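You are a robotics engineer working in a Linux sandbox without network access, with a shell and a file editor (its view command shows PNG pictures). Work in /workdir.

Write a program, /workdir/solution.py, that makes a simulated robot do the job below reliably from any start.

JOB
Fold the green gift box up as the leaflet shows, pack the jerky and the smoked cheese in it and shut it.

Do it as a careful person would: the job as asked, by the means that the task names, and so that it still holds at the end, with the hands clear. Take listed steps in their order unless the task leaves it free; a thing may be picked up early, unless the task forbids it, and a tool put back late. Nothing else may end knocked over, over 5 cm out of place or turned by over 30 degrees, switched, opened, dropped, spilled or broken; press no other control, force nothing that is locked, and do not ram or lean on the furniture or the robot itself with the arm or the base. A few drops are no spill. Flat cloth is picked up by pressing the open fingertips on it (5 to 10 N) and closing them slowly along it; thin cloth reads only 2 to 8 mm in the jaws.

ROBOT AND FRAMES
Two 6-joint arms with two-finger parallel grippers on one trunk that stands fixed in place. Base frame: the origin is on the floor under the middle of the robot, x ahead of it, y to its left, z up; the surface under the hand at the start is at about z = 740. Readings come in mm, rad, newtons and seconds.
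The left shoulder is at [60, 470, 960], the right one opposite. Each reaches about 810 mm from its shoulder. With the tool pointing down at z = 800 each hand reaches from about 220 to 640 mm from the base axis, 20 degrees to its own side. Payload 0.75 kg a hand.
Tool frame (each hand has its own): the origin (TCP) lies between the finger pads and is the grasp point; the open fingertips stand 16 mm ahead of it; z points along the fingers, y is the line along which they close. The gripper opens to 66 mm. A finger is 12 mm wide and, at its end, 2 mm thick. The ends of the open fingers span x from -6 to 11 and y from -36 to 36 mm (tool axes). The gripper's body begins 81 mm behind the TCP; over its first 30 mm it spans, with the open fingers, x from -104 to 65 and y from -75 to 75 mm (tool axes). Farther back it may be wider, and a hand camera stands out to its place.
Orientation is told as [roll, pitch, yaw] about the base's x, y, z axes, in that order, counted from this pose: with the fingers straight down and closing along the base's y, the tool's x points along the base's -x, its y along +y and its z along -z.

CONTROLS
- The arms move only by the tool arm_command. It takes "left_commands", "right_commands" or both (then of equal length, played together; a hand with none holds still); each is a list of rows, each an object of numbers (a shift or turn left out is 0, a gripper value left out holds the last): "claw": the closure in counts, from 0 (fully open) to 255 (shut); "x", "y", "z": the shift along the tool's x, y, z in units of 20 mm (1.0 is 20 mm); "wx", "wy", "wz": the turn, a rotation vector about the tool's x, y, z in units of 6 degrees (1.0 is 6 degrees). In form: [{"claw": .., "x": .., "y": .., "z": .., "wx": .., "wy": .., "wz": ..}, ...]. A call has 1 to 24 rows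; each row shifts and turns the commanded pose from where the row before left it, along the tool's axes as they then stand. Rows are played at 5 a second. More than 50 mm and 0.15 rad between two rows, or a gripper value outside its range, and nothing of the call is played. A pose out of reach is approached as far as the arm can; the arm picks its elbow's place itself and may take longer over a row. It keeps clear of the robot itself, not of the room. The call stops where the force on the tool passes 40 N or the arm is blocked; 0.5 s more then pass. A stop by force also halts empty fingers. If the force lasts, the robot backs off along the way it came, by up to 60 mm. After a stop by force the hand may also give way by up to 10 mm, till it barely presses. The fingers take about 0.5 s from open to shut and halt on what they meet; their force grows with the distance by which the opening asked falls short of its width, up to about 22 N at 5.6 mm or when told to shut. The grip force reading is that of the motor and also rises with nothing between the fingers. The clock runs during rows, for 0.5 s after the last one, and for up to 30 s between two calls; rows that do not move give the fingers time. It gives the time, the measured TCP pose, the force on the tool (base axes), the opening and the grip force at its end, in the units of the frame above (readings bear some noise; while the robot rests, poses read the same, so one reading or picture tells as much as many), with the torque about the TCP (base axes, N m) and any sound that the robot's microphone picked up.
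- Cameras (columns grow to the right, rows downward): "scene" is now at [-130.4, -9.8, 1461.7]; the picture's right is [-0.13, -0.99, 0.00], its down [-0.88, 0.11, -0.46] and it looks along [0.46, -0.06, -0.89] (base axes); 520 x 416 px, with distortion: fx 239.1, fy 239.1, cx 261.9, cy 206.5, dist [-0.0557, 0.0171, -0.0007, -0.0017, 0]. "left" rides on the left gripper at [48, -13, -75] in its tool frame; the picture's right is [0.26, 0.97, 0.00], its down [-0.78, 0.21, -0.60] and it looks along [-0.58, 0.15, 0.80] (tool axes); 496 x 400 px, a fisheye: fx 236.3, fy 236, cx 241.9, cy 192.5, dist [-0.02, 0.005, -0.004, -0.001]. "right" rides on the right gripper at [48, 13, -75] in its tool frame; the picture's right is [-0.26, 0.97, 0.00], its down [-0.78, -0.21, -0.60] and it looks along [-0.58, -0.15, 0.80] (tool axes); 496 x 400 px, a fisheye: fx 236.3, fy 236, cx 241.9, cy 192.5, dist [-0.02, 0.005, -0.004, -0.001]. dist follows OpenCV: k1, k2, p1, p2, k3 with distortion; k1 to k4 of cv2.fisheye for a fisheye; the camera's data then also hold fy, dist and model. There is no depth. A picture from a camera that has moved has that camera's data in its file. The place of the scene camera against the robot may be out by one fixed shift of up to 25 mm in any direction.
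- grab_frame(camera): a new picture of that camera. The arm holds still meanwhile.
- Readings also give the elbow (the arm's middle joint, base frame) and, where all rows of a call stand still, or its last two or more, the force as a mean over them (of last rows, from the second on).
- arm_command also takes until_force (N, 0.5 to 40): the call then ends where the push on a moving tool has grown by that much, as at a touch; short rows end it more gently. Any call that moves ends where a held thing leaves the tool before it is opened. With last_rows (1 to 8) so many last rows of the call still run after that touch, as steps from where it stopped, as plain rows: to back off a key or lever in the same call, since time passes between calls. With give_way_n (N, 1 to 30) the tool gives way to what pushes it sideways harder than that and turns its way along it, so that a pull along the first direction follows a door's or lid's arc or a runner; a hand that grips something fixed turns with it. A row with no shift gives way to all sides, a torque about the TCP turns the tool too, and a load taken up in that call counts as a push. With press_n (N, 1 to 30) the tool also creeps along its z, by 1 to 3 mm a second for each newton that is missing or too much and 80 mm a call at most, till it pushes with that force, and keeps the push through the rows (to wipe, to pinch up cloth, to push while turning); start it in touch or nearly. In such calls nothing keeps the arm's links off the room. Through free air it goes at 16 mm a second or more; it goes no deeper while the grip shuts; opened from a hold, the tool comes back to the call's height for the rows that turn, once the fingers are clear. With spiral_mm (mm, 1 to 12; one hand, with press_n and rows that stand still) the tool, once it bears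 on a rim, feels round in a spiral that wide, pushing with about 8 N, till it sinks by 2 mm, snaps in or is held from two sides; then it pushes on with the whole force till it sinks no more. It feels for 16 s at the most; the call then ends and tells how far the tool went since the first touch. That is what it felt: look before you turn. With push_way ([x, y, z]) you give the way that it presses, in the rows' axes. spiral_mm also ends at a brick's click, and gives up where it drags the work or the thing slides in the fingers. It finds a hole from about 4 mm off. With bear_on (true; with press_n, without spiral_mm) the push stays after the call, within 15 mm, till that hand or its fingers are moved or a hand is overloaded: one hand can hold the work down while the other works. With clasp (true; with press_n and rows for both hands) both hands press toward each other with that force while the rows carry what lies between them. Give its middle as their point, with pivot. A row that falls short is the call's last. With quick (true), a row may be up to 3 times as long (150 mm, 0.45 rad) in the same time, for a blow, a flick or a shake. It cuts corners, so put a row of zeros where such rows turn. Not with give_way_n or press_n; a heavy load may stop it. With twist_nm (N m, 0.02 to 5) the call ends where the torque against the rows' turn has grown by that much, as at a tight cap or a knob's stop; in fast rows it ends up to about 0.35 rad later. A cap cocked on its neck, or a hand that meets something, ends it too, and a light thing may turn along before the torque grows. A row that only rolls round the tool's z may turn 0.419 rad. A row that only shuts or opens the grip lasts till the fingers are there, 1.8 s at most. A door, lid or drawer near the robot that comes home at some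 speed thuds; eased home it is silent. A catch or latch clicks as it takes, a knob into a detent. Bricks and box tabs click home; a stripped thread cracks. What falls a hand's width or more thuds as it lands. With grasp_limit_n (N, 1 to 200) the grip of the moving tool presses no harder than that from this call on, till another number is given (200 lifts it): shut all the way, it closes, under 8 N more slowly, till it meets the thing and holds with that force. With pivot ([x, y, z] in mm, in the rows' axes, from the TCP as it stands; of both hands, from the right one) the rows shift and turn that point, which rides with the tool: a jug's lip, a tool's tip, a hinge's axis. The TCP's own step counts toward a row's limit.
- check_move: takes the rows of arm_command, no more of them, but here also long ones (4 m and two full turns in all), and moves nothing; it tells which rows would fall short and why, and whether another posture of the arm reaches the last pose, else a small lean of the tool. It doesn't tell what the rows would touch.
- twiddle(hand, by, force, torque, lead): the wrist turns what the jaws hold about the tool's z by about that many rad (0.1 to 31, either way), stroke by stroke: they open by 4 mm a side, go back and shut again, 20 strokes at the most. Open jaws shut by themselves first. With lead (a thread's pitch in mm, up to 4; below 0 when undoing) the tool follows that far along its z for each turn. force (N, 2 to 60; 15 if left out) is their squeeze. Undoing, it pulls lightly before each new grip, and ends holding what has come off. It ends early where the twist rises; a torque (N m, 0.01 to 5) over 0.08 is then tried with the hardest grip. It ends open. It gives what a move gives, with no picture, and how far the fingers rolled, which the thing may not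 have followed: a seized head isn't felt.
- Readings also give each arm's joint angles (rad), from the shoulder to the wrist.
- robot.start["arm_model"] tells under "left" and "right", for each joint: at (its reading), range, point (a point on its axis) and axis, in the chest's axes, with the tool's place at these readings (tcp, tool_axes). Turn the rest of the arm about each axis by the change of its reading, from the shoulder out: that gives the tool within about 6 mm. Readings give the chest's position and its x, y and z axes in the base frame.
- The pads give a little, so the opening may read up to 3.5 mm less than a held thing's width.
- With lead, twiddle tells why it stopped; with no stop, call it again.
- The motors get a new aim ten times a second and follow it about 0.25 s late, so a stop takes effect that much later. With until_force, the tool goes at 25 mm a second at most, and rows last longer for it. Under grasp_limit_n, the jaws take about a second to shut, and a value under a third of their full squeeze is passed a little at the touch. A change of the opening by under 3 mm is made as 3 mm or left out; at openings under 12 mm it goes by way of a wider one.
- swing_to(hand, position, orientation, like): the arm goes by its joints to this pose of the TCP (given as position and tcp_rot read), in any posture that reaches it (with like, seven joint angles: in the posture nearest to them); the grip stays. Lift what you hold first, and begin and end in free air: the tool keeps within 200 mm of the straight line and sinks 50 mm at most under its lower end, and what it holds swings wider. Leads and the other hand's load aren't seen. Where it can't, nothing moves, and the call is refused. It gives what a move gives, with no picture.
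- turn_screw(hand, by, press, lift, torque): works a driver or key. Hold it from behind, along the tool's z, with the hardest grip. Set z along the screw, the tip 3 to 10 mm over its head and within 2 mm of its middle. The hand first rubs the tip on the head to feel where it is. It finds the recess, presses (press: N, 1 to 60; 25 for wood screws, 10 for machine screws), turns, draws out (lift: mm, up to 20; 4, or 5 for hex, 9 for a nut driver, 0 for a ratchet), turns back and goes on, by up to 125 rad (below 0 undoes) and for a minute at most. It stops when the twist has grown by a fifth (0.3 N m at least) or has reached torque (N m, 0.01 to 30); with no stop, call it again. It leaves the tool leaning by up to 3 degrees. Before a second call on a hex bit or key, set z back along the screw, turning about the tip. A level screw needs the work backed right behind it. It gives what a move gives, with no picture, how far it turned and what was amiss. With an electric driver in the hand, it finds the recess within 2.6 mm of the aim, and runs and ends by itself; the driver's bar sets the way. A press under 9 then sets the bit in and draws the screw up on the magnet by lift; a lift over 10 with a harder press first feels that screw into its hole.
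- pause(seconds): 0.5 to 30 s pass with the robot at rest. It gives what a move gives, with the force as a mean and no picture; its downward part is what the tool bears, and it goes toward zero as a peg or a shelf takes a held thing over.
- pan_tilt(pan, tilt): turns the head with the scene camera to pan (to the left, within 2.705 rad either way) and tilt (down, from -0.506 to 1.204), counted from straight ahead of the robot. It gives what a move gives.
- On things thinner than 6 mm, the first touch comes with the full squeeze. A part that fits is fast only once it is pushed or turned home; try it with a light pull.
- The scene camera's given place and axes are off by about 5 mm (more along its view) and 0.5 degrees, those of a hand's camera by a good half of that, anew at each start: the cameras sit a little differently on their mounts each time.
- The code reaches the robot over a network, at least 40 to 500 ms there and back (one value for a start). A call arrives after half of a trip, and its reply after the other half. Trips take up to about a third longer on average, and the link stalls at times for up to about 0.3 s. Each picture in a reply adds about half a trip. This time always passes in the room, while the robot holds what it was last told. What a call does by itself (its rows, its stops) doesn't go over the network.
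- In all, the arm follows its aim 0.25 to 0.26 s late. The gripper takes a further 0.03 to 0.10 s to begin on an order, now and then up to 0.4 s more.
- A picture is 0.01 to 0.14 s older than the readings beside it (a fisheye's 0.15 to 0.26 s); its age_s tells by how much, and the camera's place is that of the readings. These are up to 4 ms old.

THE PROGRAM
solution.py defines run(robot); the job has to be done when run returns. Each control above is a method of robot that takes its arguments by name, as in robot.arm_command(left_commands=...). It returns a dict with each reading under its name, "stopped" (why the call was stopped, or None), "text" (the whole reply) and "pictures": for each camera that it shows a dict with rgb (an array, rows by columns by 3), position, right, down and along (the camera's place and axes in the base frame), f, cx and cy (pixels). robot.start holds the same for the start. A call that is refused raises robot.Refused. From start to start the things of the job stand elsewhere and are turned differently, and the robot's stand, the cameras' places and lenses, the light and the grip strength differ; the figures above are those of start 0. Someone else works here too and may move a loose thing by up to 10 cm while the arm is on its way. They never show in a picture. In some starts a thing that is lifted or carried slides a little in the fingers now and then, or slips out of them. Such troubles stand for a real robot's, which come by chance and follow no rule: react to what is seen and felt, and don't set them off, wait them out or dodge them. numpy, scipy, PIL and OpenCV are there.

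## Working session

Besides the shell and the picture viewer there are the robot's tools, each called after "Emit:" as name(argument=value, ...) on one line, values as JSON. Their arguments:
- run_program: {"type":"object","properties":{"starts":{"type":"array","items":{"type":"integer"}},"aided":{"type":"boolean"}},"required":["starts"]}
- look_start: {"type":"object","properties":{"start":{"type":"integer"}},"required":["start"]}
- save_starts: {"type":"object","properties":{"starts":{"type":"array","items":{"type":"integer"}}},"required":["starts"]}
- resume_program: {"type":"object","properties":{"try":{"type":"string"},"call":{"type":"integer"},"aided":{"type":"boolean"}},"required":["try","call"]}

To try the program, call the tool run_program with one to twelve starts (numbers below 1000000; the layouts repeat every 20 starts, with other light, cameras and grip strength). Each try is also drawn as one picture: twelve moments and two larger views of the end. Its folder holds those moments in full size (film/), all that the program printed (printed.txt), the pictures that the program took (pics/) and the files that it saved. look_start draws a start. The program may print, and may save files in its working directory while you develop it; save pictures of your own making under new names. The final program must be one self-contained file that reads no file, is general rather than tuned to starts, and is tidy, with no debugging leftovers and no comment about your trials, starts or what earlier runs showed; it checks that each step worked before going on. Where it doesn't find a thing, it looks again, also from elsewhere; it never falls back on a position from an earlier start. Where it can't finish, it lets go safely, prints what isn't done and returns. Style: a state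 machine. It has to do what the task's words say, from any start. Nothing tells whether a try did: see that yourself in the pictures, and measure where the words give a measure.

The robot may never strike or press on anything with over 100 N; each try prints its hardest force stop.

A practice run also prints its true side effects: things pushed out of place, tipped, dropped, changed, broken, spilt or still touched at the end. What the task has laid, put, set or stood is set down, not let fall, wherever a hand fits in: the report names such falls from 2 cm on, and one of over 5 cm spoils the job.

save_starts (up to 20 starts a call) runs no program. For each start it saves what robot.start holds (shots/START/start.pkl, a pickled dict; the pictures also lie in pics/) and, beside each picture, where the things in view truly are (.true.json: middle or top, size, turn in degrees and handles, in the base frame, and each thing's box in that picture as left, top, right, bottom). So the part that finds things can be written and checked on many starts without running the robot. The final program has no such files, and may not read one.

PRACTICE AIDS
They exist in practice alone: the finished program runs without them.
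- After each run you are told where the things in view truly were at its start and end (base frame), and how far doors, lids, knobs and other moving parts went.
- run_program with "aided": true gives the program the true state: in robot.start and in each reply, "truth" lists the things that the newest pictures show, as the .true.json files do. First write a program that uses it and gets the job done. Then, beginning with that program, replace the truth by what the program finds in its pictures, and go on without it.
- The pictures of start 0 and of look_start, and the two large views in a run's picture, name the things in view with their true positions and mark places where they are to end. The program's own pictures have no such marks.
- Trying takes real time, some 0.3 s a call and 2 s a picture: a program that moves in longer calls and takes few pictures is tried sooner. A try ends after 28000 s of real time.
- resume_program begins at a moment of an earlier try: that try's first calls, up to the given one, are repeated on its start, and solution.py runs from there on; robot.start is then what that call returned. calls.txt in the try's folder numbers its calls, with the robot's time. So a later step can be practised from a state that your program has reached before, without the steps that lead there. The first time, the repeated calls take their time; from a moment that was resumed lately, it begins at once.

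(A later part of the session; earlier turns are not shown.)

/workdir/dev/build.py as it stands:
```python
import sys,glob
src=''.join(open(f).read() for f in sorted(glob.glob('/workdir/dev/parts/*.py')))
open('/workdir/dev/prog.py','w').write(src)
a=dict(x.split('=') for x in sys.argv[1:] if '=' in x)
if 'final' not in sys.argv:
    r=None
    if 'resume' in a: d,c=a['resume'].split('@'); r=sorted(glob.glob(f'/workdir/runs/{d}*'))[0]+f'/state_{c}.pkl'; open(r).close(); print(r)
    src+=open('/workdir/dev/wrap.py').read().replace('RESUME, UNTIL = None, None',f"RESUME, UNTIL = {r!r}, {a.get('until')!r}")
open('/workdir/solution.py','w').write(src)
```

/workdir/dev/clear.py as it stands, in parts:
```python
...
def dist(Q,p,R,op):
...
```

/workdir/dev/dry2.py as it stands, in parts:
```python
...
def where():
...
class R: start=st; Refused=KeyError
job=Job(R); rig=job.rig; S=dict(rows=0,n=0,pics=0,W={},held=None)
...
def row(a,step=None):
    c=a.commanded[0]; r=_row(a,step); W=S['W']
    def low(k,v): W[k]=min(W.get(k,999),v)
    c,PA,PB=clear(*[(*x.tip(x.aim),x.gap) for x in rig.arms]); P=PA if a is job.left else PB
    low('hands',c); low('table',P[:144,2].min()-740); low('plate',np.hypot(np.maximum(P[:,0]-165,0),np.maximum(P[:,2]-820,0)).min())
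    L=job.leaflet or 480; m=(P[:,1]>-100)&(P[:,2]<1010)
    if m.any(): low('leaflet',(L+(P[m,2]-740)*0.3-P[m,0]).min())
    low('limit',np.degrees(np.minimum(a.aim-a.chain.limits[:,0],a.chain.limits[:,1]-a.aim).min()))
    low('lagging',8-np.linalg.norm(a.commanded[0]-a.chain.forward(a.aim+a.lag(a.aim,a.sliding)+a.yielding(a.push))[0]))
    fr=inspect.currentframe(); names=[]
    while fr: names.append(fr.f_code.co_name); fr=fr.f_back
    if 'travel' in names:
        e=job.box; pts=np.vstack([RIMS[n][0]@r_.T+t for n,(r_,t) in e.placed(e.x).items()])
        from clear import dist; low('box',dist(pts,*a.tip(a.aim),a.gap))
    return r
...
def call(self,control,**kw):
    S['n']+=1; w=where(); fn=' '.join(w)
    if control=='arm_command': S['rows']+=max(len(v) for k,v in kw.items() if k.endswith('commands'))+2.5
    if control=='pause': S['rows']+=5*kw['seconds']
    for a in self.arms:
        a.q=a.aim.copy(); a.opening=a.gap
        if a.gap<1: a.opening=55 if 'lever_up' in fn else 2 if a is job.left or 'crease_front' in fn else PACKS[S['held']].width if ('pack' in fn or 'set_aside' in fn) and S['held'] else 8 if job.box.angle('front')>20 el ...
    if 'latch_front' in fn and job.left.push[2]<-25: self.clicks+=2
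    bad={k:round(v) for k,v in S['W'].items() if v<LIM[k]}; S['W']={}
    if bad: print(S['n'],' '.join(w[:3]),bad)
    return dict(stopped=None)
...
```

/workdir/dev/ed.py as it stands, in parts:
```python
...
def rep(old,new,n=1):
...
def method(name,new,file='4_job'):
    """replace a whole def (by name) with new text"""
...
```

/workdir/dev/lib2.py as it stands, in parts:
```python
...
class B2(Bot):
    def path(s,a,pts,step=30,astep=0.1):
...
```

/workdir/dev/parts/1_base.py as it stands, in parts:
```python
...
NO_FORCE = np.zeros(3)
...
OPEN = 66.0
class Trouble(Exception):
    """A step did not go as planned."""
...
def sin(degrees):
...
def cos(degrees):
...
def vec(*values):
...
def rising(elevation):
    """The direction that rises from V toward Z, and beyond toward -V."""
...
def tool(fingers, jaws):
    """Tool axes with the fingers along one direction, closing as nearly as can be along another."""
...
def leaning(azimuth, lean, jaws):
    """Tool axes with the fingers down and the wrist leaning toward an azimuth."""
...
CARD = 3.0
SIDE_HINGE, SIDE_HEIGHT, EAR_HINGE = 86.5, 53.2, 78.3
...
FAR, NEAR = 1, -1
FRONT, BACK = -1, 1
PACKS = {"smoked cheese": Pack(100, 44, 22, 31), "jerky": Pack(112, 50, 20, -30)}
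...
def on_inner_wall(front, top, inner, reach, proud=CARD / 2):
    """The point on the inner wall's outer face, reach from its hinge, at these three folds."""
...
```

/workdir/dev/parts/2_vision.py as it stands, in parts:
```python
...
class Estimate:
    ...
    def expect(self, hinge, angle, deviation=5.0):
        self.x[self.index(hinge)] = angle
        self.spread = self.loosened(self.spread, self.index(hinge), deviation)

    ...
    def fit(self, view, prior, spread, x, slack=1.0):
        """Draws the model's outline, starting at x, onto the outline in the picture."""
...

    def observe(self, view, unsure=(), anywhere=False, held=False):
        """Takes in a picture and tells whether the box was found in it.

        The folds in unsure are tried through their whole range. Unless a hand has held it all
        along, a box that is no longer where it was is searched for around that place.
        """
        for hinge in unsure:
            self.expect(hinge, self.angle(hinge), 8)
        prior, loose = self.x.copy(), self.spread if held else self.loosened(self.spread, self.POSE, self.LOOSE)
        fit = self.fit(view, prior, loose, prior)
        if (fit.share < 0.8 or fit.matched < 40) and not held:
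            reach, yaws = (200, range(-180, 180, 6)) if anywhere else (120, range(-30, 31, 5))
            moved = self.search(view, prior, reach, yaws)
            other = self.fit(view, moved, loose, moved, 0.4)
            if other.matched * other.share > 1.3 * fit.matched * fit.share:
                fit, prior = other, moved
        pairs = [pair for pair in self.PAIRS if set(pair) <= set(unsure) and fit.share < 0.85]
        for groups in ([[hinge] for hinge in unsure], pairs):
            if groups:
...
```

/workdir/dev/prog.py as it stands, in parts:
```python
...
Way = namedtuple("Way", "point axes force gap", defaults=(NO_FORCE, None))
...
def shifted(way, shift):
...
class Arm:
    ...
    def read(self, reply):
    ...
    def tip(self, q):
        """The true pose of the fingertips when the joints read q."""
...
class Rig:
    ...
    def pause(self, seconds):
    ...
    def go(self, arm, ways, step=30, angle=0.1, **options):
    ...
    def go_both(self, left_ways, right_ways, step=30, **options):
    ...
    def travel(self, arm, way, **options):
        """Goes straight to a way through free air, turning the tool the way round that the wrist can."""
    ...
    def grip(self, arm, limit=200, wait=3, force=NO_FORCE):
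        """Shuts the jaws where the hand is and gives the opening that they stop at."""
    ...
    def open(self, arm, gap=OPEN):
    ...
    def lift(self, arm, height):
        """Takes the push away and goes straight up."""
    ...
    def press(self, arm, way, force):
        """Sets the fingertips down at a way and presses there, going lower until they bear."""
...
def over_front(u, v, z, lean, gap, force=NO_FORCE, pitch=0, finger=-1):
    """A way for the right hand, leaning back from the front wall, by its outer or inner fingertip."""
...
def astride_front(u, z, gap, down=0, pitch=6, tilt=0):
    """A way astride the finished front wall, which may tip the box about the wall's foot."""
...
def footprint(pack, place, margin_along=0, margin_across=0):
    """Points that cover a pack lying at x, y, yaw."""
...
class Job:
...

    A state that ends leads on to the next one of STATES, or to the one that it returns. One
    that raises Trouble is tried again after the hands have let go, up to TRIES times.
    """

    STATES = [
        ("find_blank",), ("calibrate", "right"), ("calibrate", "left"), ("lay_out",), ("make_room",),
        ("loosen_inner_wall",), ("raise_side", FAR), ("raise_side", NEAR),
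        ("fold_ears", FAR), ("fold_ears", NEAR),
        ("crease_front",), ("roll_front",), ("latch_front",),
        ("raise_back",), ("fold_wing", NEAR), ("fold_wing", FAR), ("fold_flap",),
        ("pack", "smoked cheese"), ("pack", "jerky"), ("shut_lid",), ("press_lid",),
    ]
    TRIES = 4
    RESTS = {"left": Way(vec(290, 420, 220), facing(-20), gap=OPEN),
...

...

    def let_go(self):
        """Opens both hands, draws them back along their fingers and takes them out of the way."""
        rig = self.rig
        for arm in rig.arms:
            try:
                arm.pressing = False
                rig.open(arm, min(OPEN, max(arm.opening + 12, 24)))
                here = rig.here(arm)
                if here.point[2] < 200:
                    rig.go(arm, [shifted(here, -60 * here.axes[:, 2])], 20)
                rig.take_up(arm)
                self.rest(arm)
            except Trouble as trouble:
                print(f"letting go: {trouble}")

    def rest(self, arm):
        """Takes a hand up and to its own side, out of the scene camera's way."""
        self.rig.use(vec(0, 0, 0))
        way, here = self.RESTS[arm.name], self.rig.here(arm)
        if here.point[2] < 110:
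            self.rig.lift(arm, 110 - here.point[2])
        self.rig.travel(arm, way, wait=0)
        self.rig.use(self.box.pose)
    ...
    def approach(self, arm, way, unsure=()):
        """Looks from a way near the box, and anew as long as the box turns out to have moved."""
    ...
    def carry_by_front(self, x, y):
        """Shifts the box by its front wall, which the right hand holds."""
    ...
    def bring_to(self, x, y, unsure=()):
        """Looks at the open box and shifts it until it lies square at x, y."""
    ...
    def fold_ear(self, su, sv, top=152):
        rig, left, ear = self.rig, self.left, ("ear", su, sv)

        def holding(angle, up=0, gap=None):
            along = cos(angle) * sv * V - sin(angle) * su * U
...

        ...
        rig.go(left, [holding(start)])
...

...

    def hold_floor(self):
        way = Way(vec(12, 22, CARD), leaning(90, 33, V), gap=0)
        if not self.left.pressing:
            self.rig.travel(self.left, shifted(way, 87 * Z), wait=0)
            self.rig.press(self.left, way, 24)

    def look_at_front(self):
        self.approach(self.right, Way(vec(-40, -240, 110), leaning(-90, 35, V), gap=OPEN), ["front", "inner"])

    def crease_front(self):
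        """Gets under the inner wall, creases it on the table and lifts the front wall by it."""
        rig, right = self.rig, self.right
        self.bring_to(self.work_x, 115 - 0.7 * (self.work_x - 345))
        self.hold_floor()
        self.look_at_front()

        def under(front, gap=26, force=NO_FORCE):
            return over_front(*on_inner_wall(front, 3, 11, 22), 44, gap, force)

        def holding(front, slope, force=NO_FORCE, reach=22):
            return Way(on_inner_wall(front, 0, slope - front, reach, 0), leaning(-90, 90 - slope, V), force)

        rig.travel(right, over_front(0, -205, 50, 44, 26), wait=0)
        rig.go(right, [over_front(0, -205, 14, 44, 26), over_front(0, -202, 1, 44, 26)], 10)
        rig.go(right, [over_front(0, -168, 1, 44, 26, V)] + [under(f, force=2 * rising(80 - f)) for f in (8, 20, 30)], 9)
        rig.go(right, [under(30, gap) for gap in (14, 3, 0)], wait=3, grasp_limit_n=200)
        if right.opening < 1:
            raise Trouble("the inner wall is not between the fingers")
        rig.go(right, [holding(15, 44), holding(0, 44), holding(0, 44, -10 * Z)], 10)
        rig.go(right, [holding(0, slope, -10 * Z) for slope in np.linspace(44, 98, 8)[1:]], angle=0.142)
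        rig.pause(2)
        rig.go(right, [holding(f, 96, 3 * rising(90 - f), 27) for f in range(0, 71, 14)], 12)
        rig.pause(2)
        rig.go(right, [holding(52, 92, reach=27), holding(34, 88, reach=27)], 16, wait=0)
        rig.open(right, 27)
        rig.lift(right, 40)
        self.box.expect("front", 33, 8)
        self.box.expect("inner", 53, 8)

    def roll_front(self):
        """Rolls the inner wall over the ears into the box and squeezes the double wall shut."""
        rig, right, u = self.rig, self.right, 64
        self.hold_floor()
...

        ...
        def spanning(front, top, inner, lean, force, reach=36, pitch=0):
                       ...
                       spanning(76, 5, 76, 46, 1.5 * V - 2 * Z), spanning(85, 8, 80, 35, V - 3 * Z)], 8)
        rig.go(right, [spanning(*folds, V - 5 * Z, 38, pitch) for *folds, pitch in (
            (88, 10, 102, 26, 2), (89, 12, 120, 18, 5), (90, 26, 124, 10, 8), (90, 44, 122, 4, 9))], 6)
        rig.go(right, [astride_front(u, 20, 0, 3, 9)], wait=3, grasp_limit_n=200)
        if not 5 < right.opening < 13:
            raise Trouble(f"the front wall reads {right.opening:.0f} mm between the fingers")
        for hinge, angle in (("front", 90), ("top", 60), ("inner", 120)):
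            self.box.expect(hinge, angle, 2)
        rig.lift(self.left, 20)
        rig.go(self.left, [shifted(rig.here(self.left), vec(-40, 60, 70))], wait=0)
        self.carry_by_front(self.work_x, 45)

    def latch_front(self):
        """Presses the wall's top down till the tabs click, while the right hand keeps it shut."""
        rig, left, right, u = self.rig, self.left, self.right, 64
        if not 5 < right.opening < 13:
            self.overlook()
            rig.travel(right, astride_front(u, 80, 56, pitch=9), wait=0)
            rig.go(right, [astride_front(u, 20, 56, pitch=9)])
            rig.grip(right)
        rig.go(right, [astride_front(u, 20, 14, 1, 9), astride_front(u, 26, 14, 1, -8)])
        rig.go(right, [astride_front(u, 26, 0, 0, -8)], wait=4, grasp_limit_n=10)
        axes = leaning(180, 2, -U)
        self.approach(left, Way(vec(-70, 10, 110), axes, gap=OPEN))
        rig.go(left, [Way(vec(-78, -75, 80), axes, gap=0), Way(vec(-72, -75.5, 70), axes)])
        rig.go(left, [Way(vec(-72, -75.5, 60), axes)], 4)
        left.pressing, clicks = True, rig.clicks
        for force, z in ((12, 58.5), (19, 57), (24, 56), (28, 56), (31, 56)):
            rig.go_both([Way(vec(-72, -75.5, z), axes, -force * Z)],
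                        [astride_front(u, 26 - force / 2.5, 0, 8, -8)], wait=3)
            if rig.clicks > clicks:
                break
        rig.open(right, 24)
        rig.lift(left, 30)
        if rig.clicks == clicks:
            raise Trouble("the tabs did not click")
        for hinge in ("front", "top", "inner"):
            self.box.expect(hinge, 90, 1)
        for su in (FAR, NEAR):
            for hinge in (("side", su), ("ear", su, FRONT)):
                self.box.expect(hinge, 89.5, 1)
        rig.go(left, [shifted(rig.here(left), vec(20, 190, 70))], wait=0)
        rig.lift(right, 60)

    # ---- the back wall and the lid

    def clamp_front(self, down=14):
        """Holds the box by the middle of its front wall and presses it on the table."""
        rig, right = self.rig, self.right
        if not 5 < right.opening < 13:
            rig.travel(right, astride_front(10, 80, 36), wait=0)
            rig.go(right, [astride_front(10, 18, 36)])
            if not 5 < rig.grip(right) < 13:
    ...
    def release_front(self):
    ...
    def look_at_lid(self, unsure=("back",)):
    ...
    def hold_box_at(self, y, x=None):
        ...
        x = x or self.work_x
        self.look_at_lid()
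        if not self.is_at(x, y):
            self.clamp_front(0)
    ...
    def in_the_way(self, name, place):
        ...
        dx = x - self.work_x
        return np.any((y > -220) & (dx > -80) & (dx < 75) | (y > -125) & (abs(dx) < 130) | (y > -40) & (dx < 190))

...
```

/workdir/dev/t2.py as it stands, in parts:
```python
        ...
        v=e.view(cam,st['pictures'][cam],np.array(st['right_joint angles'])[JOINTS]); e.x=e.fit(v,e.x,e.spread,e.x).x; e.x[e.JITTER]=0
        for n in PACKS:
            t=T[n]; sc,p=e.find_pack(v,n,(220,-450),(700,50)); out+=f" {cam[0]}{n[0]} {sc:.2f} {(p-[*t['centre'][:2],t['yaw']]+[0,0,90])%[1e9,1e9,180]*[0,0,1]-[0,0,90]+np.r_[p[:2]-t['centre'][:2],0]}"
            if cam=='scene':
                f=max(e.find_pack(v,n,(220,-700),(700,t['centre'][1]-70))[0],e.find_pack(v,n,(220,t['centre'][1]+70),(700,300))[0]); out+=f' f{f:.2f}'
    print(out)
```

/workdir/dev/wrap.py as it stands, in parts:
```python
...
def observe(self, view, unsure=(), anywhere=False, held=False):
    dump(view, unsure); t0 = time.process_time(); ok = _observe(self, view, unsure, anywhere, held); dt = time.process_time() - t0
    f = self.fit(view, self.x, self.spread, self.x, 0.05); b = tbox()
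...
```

View /workdir/v.png

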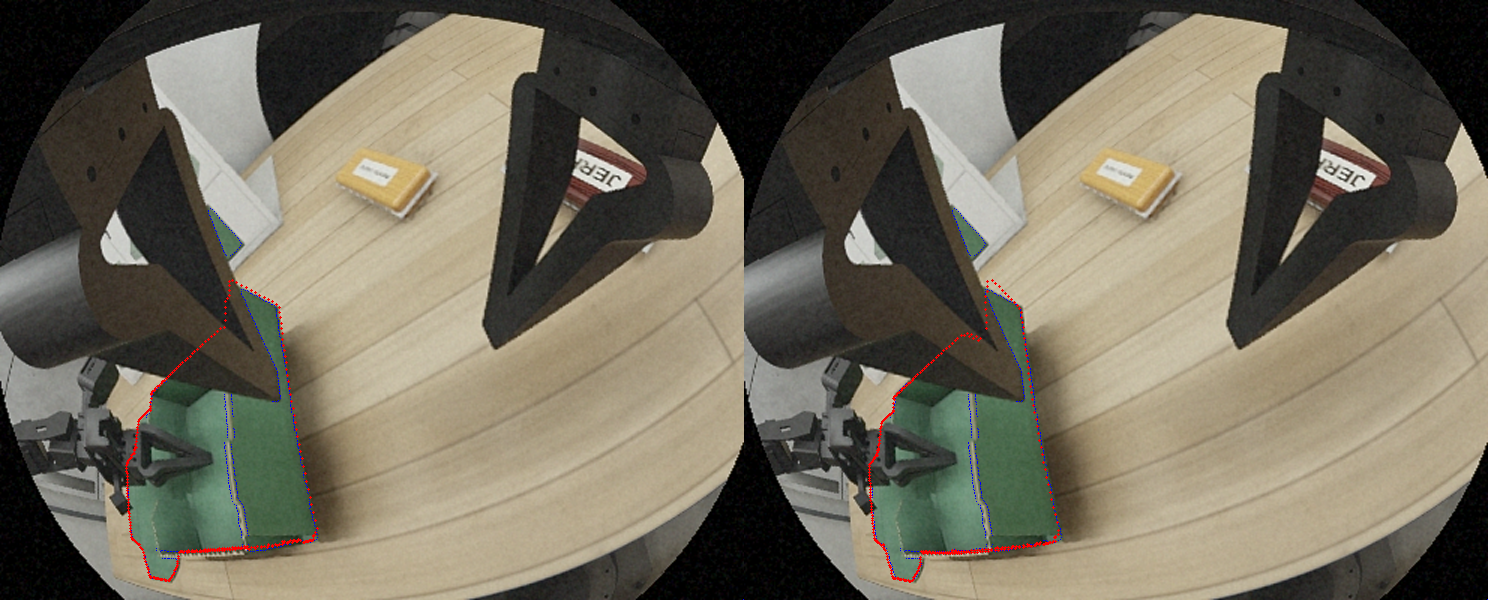

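```bash
cd /workdir; cat > /tmp/e3.py <<'E'
import sys; sys.path.insert(0,'/workdir/dev')
from ed import *
method('let_go','''
    def let_go(self):
        """Frees the hand that moved last, then the one that held for it, and takes both out of the way."""
        rig = self.rig
        for arm in sorted(rig.arms, key=lambda arm: arm is not rig.last_moved):
            for step in (self.draw_back, rig.take_up, self.rest):
                try:
                    step(arm)
                except Trouble as trouble:
                    print(f"letting go: {trouble}")

    def draw_back(self, arm):
        """Lifts a shut and empty hand; any other opens and draws back along its fingers."""
        rig, here = self.rig, self.rig.here(arm)
        if arm.opening < 1:
            rig.lift(arm, 40)
            return
        arm.pressing, gap = False, min(OPEN, max(arm.opening + 12, 24))
        rig.open(arm, gap)
        if here.point[2] < 200:
            rig.go(arm, [shifted(here, -60 * here.axes[:, 2])._replace(gap=min(OPEN, gap + 20))], 20)
''')
method('fold_ear','''
    def fold_ear(self, su, sv):
        """Turns an ear in; a back one so far that the back wall can later rise past it."""
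        rig, left, ear, top = self.rig, self.left, ("ear", su, sv), 152 if sv == FRONT else 165

        def holding(angle, up=0, gap=None):
            along = cos(angle) * sv * V - sin(angle) * su * U
            return Way(vec(su * SIDE_HINGE, sv * EAR_HINGE, 37 + up) + 42 * along, tool(-Z, np.cross(su * along, Z)), gap=gap)

        start = max(self.box.angle(ear), -20)
        rig.travel(left, holding(start, 40, 54), wait=0)
        rig.go(left, [holding(start)])
        if rig.grip(left, 15) < 1:
            raise Trouble("an ear is not between the fingers")
        rig.go(left, [holding(a) for a in np.linspace(start, top, int((top - start) / 8) + 2)[1:]], angle=0.142)
        rig.pause(3)
        held = left.opening > 1
        rig.go(left, [holding(a) for a in np.linspace(top, 90, 11)[1:]], angle=0.142, wait=0)
        rig.open(left, 30)
        rig.lift(left, 40)
        self.box.expect(ear, top / 2 + 9 if held else 40, 3 if held else 20)
        if not held:
            raise Trouble("an ear slipped out of the fingers")
''')
method('hold_floor','''
    def hold_floor(self):
        """Has the left hand hold the box down at the place where the front wall is folded."""
        if not self.left.pressing:
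            way = Way(vec(0, 22, CARD), leaning(90, 33, V), gap=0)
            self.bring_to(self.work_x, 45, ["front", "inner"])
            self.rig.travel(self.left, shifted(way, 87 * Z), wait=0)
            self.rig.press(self.left, way, 24)
''')
method('look_at_front','''
    def front_folds(self):
        """The front wall's angle and the inner wall's slope."""
        return self.box.angle("front"), sum(self.box.angle(hinge) for hinge in ("front", "top", "inner"))

    def get_under_inner_wall(self):
        """Slips a fingertip under the low inner wall and lifts that until it lies along the finger."""
        rig, right = self.rig, self.right
        self.approach(right, Way(vec(-40, -240, 110), leaning(-90, 35, V), gap=OPEN), ["inner"])
        front, slope = self.front_folds()
        gap = np.clip((on_inner_wall(front, 0, slope - front, 53)[2] + 5) / sin(44), 26, 60)

        def under(front, reach, below, gap, force=0):
            return over_front(*on_inner_wall(front, 3, 11, reach, CARD / 2 + below), 44, gap, force * rising(80 - front))

        rig.travel(right, over_front(0, -205, 50, 44, gap), wait=0)
        rig.go(right, [over_front(0, -205, 14, 44, gap), over_front(0, -202, 1, 44, gap)], 10)
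        rig.go(right, [over_front(0, -182, 1, 44, gap, V), under(8, 37, 5.7, gap, 2),
                       under(20, 30, 4, gap, 2), under(30, 22, 0, gap, 2)], 9)
        rig.go(right, [under(30, 22, 0, g) for g in [*np.arange(gap - 12, 2, -11.5), 0]], wait=3, grasp_limit_n=200)
''')
method('crease_front','''
    def crease_front(self):
        """Creases the inner wall on the table and lifts the front wall by it."""
        rig, right = self.rig, self.right

        def holding(front, slope, force=NO_FORCE, reach=22, gap=None):
            return Way(on_inner_wall(front, 0, slope - front, reach, 0), leaning(-90, 90 - slope, V), force, gap)

        self.hold_floor()
        front, slope = self.front_folds()
        if front > 25 and slope > 70:
            return
        if slope < 42:
            self.get_under_inner_wall()
        else:
            rig.travel(right, holding(front, slope, reach=85, gap=36), wait=0)
            rig.go(right, [holding(front, slope)])
            rig.grip(right)
        if right.opening < 1:
            raise Trouble("the inner wall is not between the fingers")
        rig.go(right, [holding(15, 44), holding(0, 44), holding(0, 44, -10 * Z)], 10)
        rig.go(right, [holding(0, slope, -10 * Z) for slope in np.linspace(44, 98, 8)[1:]], angle=0.142)
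        rig.pause(2)
        rig.go(right, [holding(f, 96, 3 * rising(90 - f), 27) for f in range(0, 71, 14)], 12)
        rig.pause(2)
        for hinge, angle in (("front", 36), ("top", 3), ("inner", 48)):
            self.box.expect(hinge, angle, 3)
        if right.opening < 1:
            raise Trouble("the inner wall slipped out of the fingers")
        rig.go(right, [holding(52, 92, reach=27), holding(34, 88, reach=27)], 16, wait=0)
        rig.open(right, 27)
        rig.lift(right, 40)
''')
rep('''        self.hold_floor()
        self.look_at_front()
        if self.box.angle("front") + self.box.angle("inner") < 50:
            return ("crease_front",)
''','''        if not self.left.pressing:
            return ("crease_front",)
''')
rep('''        rig.go(right, [spanning(*folds, V - 5 * Z, 38, pitch) for *folds, pitch in (
            (88, 10, 102, 26, 2), (89, 12, 120, 18, 5), (90, 26, 124, 10, 8), (90, 44, 122, 4, 9))], 6)
        rig.go(right, [astride_front(u, 20, 0, 3, 9)], wait=3, grasp_limit_n=200)
        if not 5 < right.opening < 13:
            raise Trouble(f"the front wall reads {right.opening:.0f} mm between the fingers")
        for hinge, angle in (("front", 90), ("top", 60), ("inner", 120)):
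            self.box.expect(hinge, angle, 2)
        rig.lift(self.left, 20)
        rig.go(self.left, [shifted(rig.here(self.left), vec(-40, 60, 70))], wait=0)
        self.carry_by_front(self.work_x, 45)
''','''        for hinge, angle in (("front", 52), ("top", 25), ("inner", 72)):
            self.box.expect(hinge, angle, 8)
        rig.go(right, [spanning(*folds, V - 5 * Z, 38, pitch) for *folds, pitch in (
            (88, 10, 102, 26, -1), (89, 12, 120, 18, -2), (90, 26, 124, 10, -4), (90, 44, 122, 4, -6))], 6)
        rig.go(right, [astride_front(u, 20, 0, 3, -7)], wait=3, grasp_limit_n=200)
        if not 5 < right.opening < 13:
            raise Trouble(f"the front wall reads {right.opening:.0f} mm between the fingers")
''')
method('latch_front','''
    def latch_front(self):
        """Presses the wall's top down till the tabs click, while the right hand keeps the wall shut."""
        rig, left, right, clicks = self.rig, self.left, self.right, self.rig.clicks
        if not left.pressing:
            return ("crease_front",)
        floor = rig.here(left)

        def on_top(z, force=0):
            return Way(vec(-72, -76, z), leaning(180, 2, -U), -force * Z, 0)

        def caging(gap, force):
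            return astride_front(64, 20, gap, force, -7)

        rig.lift(left, 80)
        rig.go(right, [caging(0, 0)], grasp_limit_n=10)
        rig.travel(left, shifted(on_top(85), -10 * U), wait=0)
        rig.go(left, [on_top(70)])
        rig.go(left, [on_top(60)], 4)
        left.pressing = True
        rig.go_both([on_top(58.5, 12), on_top(57, 20)], [caging(0, 3)])
        for force, gap in ((25, 13), (28, 13), (30, 16), (31, 20)):
            if rig.clicks == clicks:
                rig.go(left, [on_top(56, force)], wait=2)
                rig.go(right, [caging(gap, 4)], wait=3)
                rig.go(right, [caging(0, 2)], wait=4)
        rig.lift(left, 35)
        if rig.clicks == clicks:
            rig.travel(left, shifted(floor, 87 * Z), wait=0)
            rig.press(left, floor, 24)
            rig.open(right, 40)
            raise Trouble("the tabs did not click")
        for hinge, angle in (("front", 90), ("top", 86), ("inner", 94)):
            self.box.expect(hinge, angle, 1)
        for su in (FAR, NEAR):
            for hinge in (("side", su), ("ear", su, FRONT)):
                self.box.expect(hinge, 89.5, 1)
        rig.go(left, [shifted(rig.here(left), vec(20, 190, 70))], wait=0)
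        self.release_front()
''')
rep('''        self.look_at_lid()
        if self.box.angle("back") < 28:''','''        self.look_at_lid(["back", "lid"])
        if self.box.angle("back") < 28:''')
rep('''        return np.any((y > -220) & (dx > -80) & (dx < 75) | (y > -125) & (abs(dx) < 130) | (y > -40) & (dx < 190))''',
'''        return np.any((y > -220) & (dx > -80) & (dx < 75) | (y > -165) & (abs(dx) < 100)
                      | (y > -125) & (abs(dx) < 130) | (y > -40) & (dx < 190))''')
# not needed: held option
rep('''    def observe(self, view, unsure=(), anywhere=False, held=False):
        """Takes in a picture and tells whether the box was found in it.

        The folds in unsure are tried through their whole range. Unless a hand has held it all
        along, a box that is no longer where it was is searched for around that place.''','''    def observe(self, view, unsure=(), anywhere=False):
        """Takes in a picture and tells whether the box was found in it.

        The folds in unsure are tried through their whole range. A box that is no longer where
        it was is searched for around that place.''')
rep("self.spread if held else self.loosened","self.loosened")
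rep("if (fit.share < 0.8 or fit.matched < 40) and not held:","if fit.share < 0.8 or fit.matched < 40:")
rep("anywhere=False, held=False):\n    dump","anywhere=False):\n    dump"); rep("unsure, anywhere, held)","unsure, anywhere)")
E
python3 /tmp/e3.py; python3 - <<'E'
s=open('/workdir/dev/dry2.py').read()
s=s.replace("    low('limit',","""    for n in PACKS:
        if n!=S['held'] and not any(k in ' '.join(where()) for k in ('pack','set_aside','shut_lid','press_lid')):
            from clear import dist; low('food',dist(footprint(PACKS[n],T[n])+vec(0,0,762),*a.tip(a.aim),a.gap))
    low('limit',""").replace("box=8)","box=8,food=6)").replace("8 if job.box.angle('front')>20 else 0","8 if job.box.angle('front')>20 else 0").replace("2 if a is job.left or 'crease_front' in fn","2 if a is job.left or 'crease_front' in fn")
open('/workdir/dev/dry2.py','w').write(s)
E
python3 dev/build.py; (python3 dev/dry2.py 0 515 > /tmp/d0.txt 2>&1 &  python3 dev/dry2.py 8 600 > /tmp/d8.txt 2>&1; wait); cat /tmp/d0.txt; echo; cat /tmp/d8.txt
```

```text
   put smoked cheese [ 466. -228.  161.] -> [ 480. -235.  161.]
202 fold_ears:1214 {'plate': 25}
203 fold_ears:1214 {'plate': 25}
204 fold_ears:1214 {'plate': 25}
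224 fold_ears:1219 {'plate': 25}
225 fold_ears:1219 {'plate': 28}
234 fold_ear:1196 fold_ears:1217 {'plate': 27}
236 fold_ear:1199 fold_ears:1217 {'hands': 8}
243 fold_ear:1196 fold_ears:1217 {'plate': 27}
292 latch_front:1324 {'hands': 0}
334 fold_wing:1420 {'plate': 25}
335 fold_wing:1422 {'plate': 25}
   put smoked cheese [ 480. -235.  161.] -> [374.   1. 270.]
   put jerky [ 381. -315.  174.] -> [313.   1. 270.]
The box is folded, packed and shut.
calls 457 seconds 750.3 pictures 63

206 fold_ear:1199 fold_ears:1217 {'hands': 8}
244 get_under_inner_wall:1247 crease_front:1264 {'food': 6}
245 get_under_inner_wall:1248 crease_front:1264 {'food': 6}
262 latch_front:1324 {'hands': 0}
   put smoked cheese [ 609. -287.  -98.] -> [ 510. -280.  262.]
   put smoked cheese [ 510. -280.  262.] -> [399.   1. 270.]
   put jerky [ 332. -260.  179.] -> [338.   1. 270.]
The box is folded, packed and shut.
calls 429 seconds 713.3 pictures 58
```

```bash
cd /workdir; cat > /tmp/e4.py <<'E'
import sys; sys.path.insert(0,'/workdir/dev')
from ed import *
rep('''        rig, left, ear, top = self.rig, self.left, ("ear", su, sv), 152 if sv == FRONT else 165
''','''        rig, left, ear = self.rig, self.left, ("ear", su, sv)
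        top, radius, height = (152, 34, 32) if sv == FRONT else (165, 42, 37)
''')
rep("sv * EAR_HINGE, 37 + up) + 42 * along, tool(-Z, np.cross(su * along, Z)), gap=gap)","sv * EAR_HINGE, height + up) + radius * along,\n                       tool(-Z, np.cross(su * along, Z)), gap=gap)")
rep("holding(start, 40, 54)","holding(start, 45, 52)")
rep("""        rig.open(left, 30)
        rig.lift(left, 40)""","""        rig.open(left, 30)
        rig.lift(left, 45)""")
rep('''        rig.travel(left, shifted(on_top(85), -10 * U), wait=0)
        rig.go(left, [on_top(70)])
''','''        rig.travel(left, aside, wait=0)
        rig.go(left, [shifted(on_top(80), -6 * U), on_top(70)])
''')
rep('''        floor = rig.here(left)

        def on_top''','''        floor, aside = rig.here(left), Way(vec(-70, 50, 105), leaning(180, 2, -U))

        def on_top''')
rep("Way(vec(-72, -76, z), leaning(180, 2, -U), -force * Z, 0)","Way(vec(-72, -76, z), aside.axes, -force * Z, 0)")
rep('''        rig.lift(left, 35)
        if rig.clicks == clicks:
''','''        rig.lift(left, 35)
        rig.go(left, [aside], wait=0)
        if rig.clicks == clicks:
''')
rep('''        rig.go(left, [shifted(rig.here(left), vec(20, 190, 70))], wait=0)
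        self.release_front()''','''        rig.go(left, [shifted(aside, vec(20, 70, 50))], wait=0)
        self.release_front()''')
E
python3 /tmp/e4.py; python3 dev/build.py; (python3 dev/dry2.py 3 480 > /tmp/d0.txt 2>&1 &  python3 dev/dry2.py 1 600 > /tmp/d8.txt 2>&1; wait); cat /tmp/d0.txt; echo; cat /tmp/d8.txt
```

```text
   put smoked cheese [ 438. -240.  173.] -> [ 435. -265.  173.]
   put jerky [ 313. -262.  -88.] -> [ 315. -295.  -88.]
208 carry_by_side:1055 bring_to:1074 fold_ears:1213 {'plate': 27}
215 fold_ears:1216 {'plate': 25}
216 fold_ears:1216 {'plate': 25}
217 fold_ears:1216 {'plate': 25}
220 fold_ear:1198 fold_ears:1219 {'leaflet': -2}
221 fold_ear:1199 fold_ears:1219 {'leaflet': -2}
222 fold_ear:1201 fold_ears:1219 {'hands': 12}
229 fold_ear:1198 fold_ears:1219 {'leaflet': -3}
230 fold_ear:1199 fold_ears:1219 {'leaflet': -3}
237 fold_ears:1221 {'plate': 25}
238 fold_ears:1221 {'plate': 28}
243 fold_ears:1216 {'leaflet': 0}
244 fold_ears:1216 {'leaflet': -5}
245 fold_ears:1216 {'leaflet': -5}
247 fold_ear:1198 fold_ears:1219 {'plate': 17}
256 fold_ear:1198 fold_ears:1219 {'plate': 15}
264 fold_ears:1221 {'leaflet': -5}
265 fold_ears:1221 {'leaflet': 3}
271 carry_by_side:1048 bring_to:1074 hold_floor:1230 {'plate': 27}
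275 carry_by_side:1055 bring_to:1074 hold_floor:1230 {'plate': 27}
287 get_under_inner_wall:1249 crease_front:1266 {'food': 6}
288 get_under_inner_wall:1250 crease_front:1266 {'food': 6}
300 roll_front:1305 {'leaflet': 4}
301 roll_front:1307 {'leaflet': 2}
304 latch_front:1325 {'leaflet': 2}
305 latch_front:1326 {'hands': 8}
308 latch_front:1330 {'leaflet': 2}
310 latch_front:1334 {'leaflet': 2}
311 latch_front:1335 {'leaflet': 2}
313 latch_front:1334 {'leaflet': 2}
314 latch_front:1335 {'leaflet': 2}
319 release_front:1365 latch_front:1349 {'leaflet': 2}
347 fold_wing:1423 {'plate': 25}
348 fold_wing:1425 {'plate': 25}
370 fold_wing:1423 {'leaflet': -1}
371 fold_wing:1425 {'leaflet': -1}
372 fold_wing:1426 {'leaflet': -12}
   put smoked cheese [ 435. -265.  173.] -> [361.   1. 270.]
   put jerky [ 315. -295.  -88.] -> [300.   1. 270.]
The box is folded, packed and shut.
calls 470 seconds 766.0 pictures 65

   put smoked cheese [ 321. -227.   83.] -> [ 315. -295.  263.]
   put jerky [ 518. -200.  -66.] -> [ 510. -220.  -66.]
270 get_under_inner_wall:1249 crease_front:1266 {'food': 6}
271 get_under_inner_wall:1250 crease_front:1266 {'food': 6}
288 latch_front:1326 {'hands': 9}
   put smoked cheese [ 315. -295.  263.] -> [399.   1. 270.]
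   put jerky [ 510. -220.  -66.] -> [338.   1. 270.]
The box is folded, packed and shut.
calls 443 seconds 730.1 pictures 60
```

```bash
cd /workdir; python3 - <<'E'
import sys; sys.path.insert(0,'/workdir/dev')
from ed import *
rep("astride_front(64, 20, gap, force, -7)","astride_front(64, 20, gap, force, -8)")
rep("astride_front(u, 20, 0, 3, -7)","astride_front(u, 20, 0, 3, -8)")
rep("(90, 26, 124, 10, -4), (90, 44, 122, 4, -6))","(90, 26, 124, 10, -5), (90, 44, 122, 4, -7))")
rep("shifted(on_top(80), -6 * U)","shifted(on_top(80), -10 * U)")
E
python3 dev/build.py
```

```text
(no output)
```

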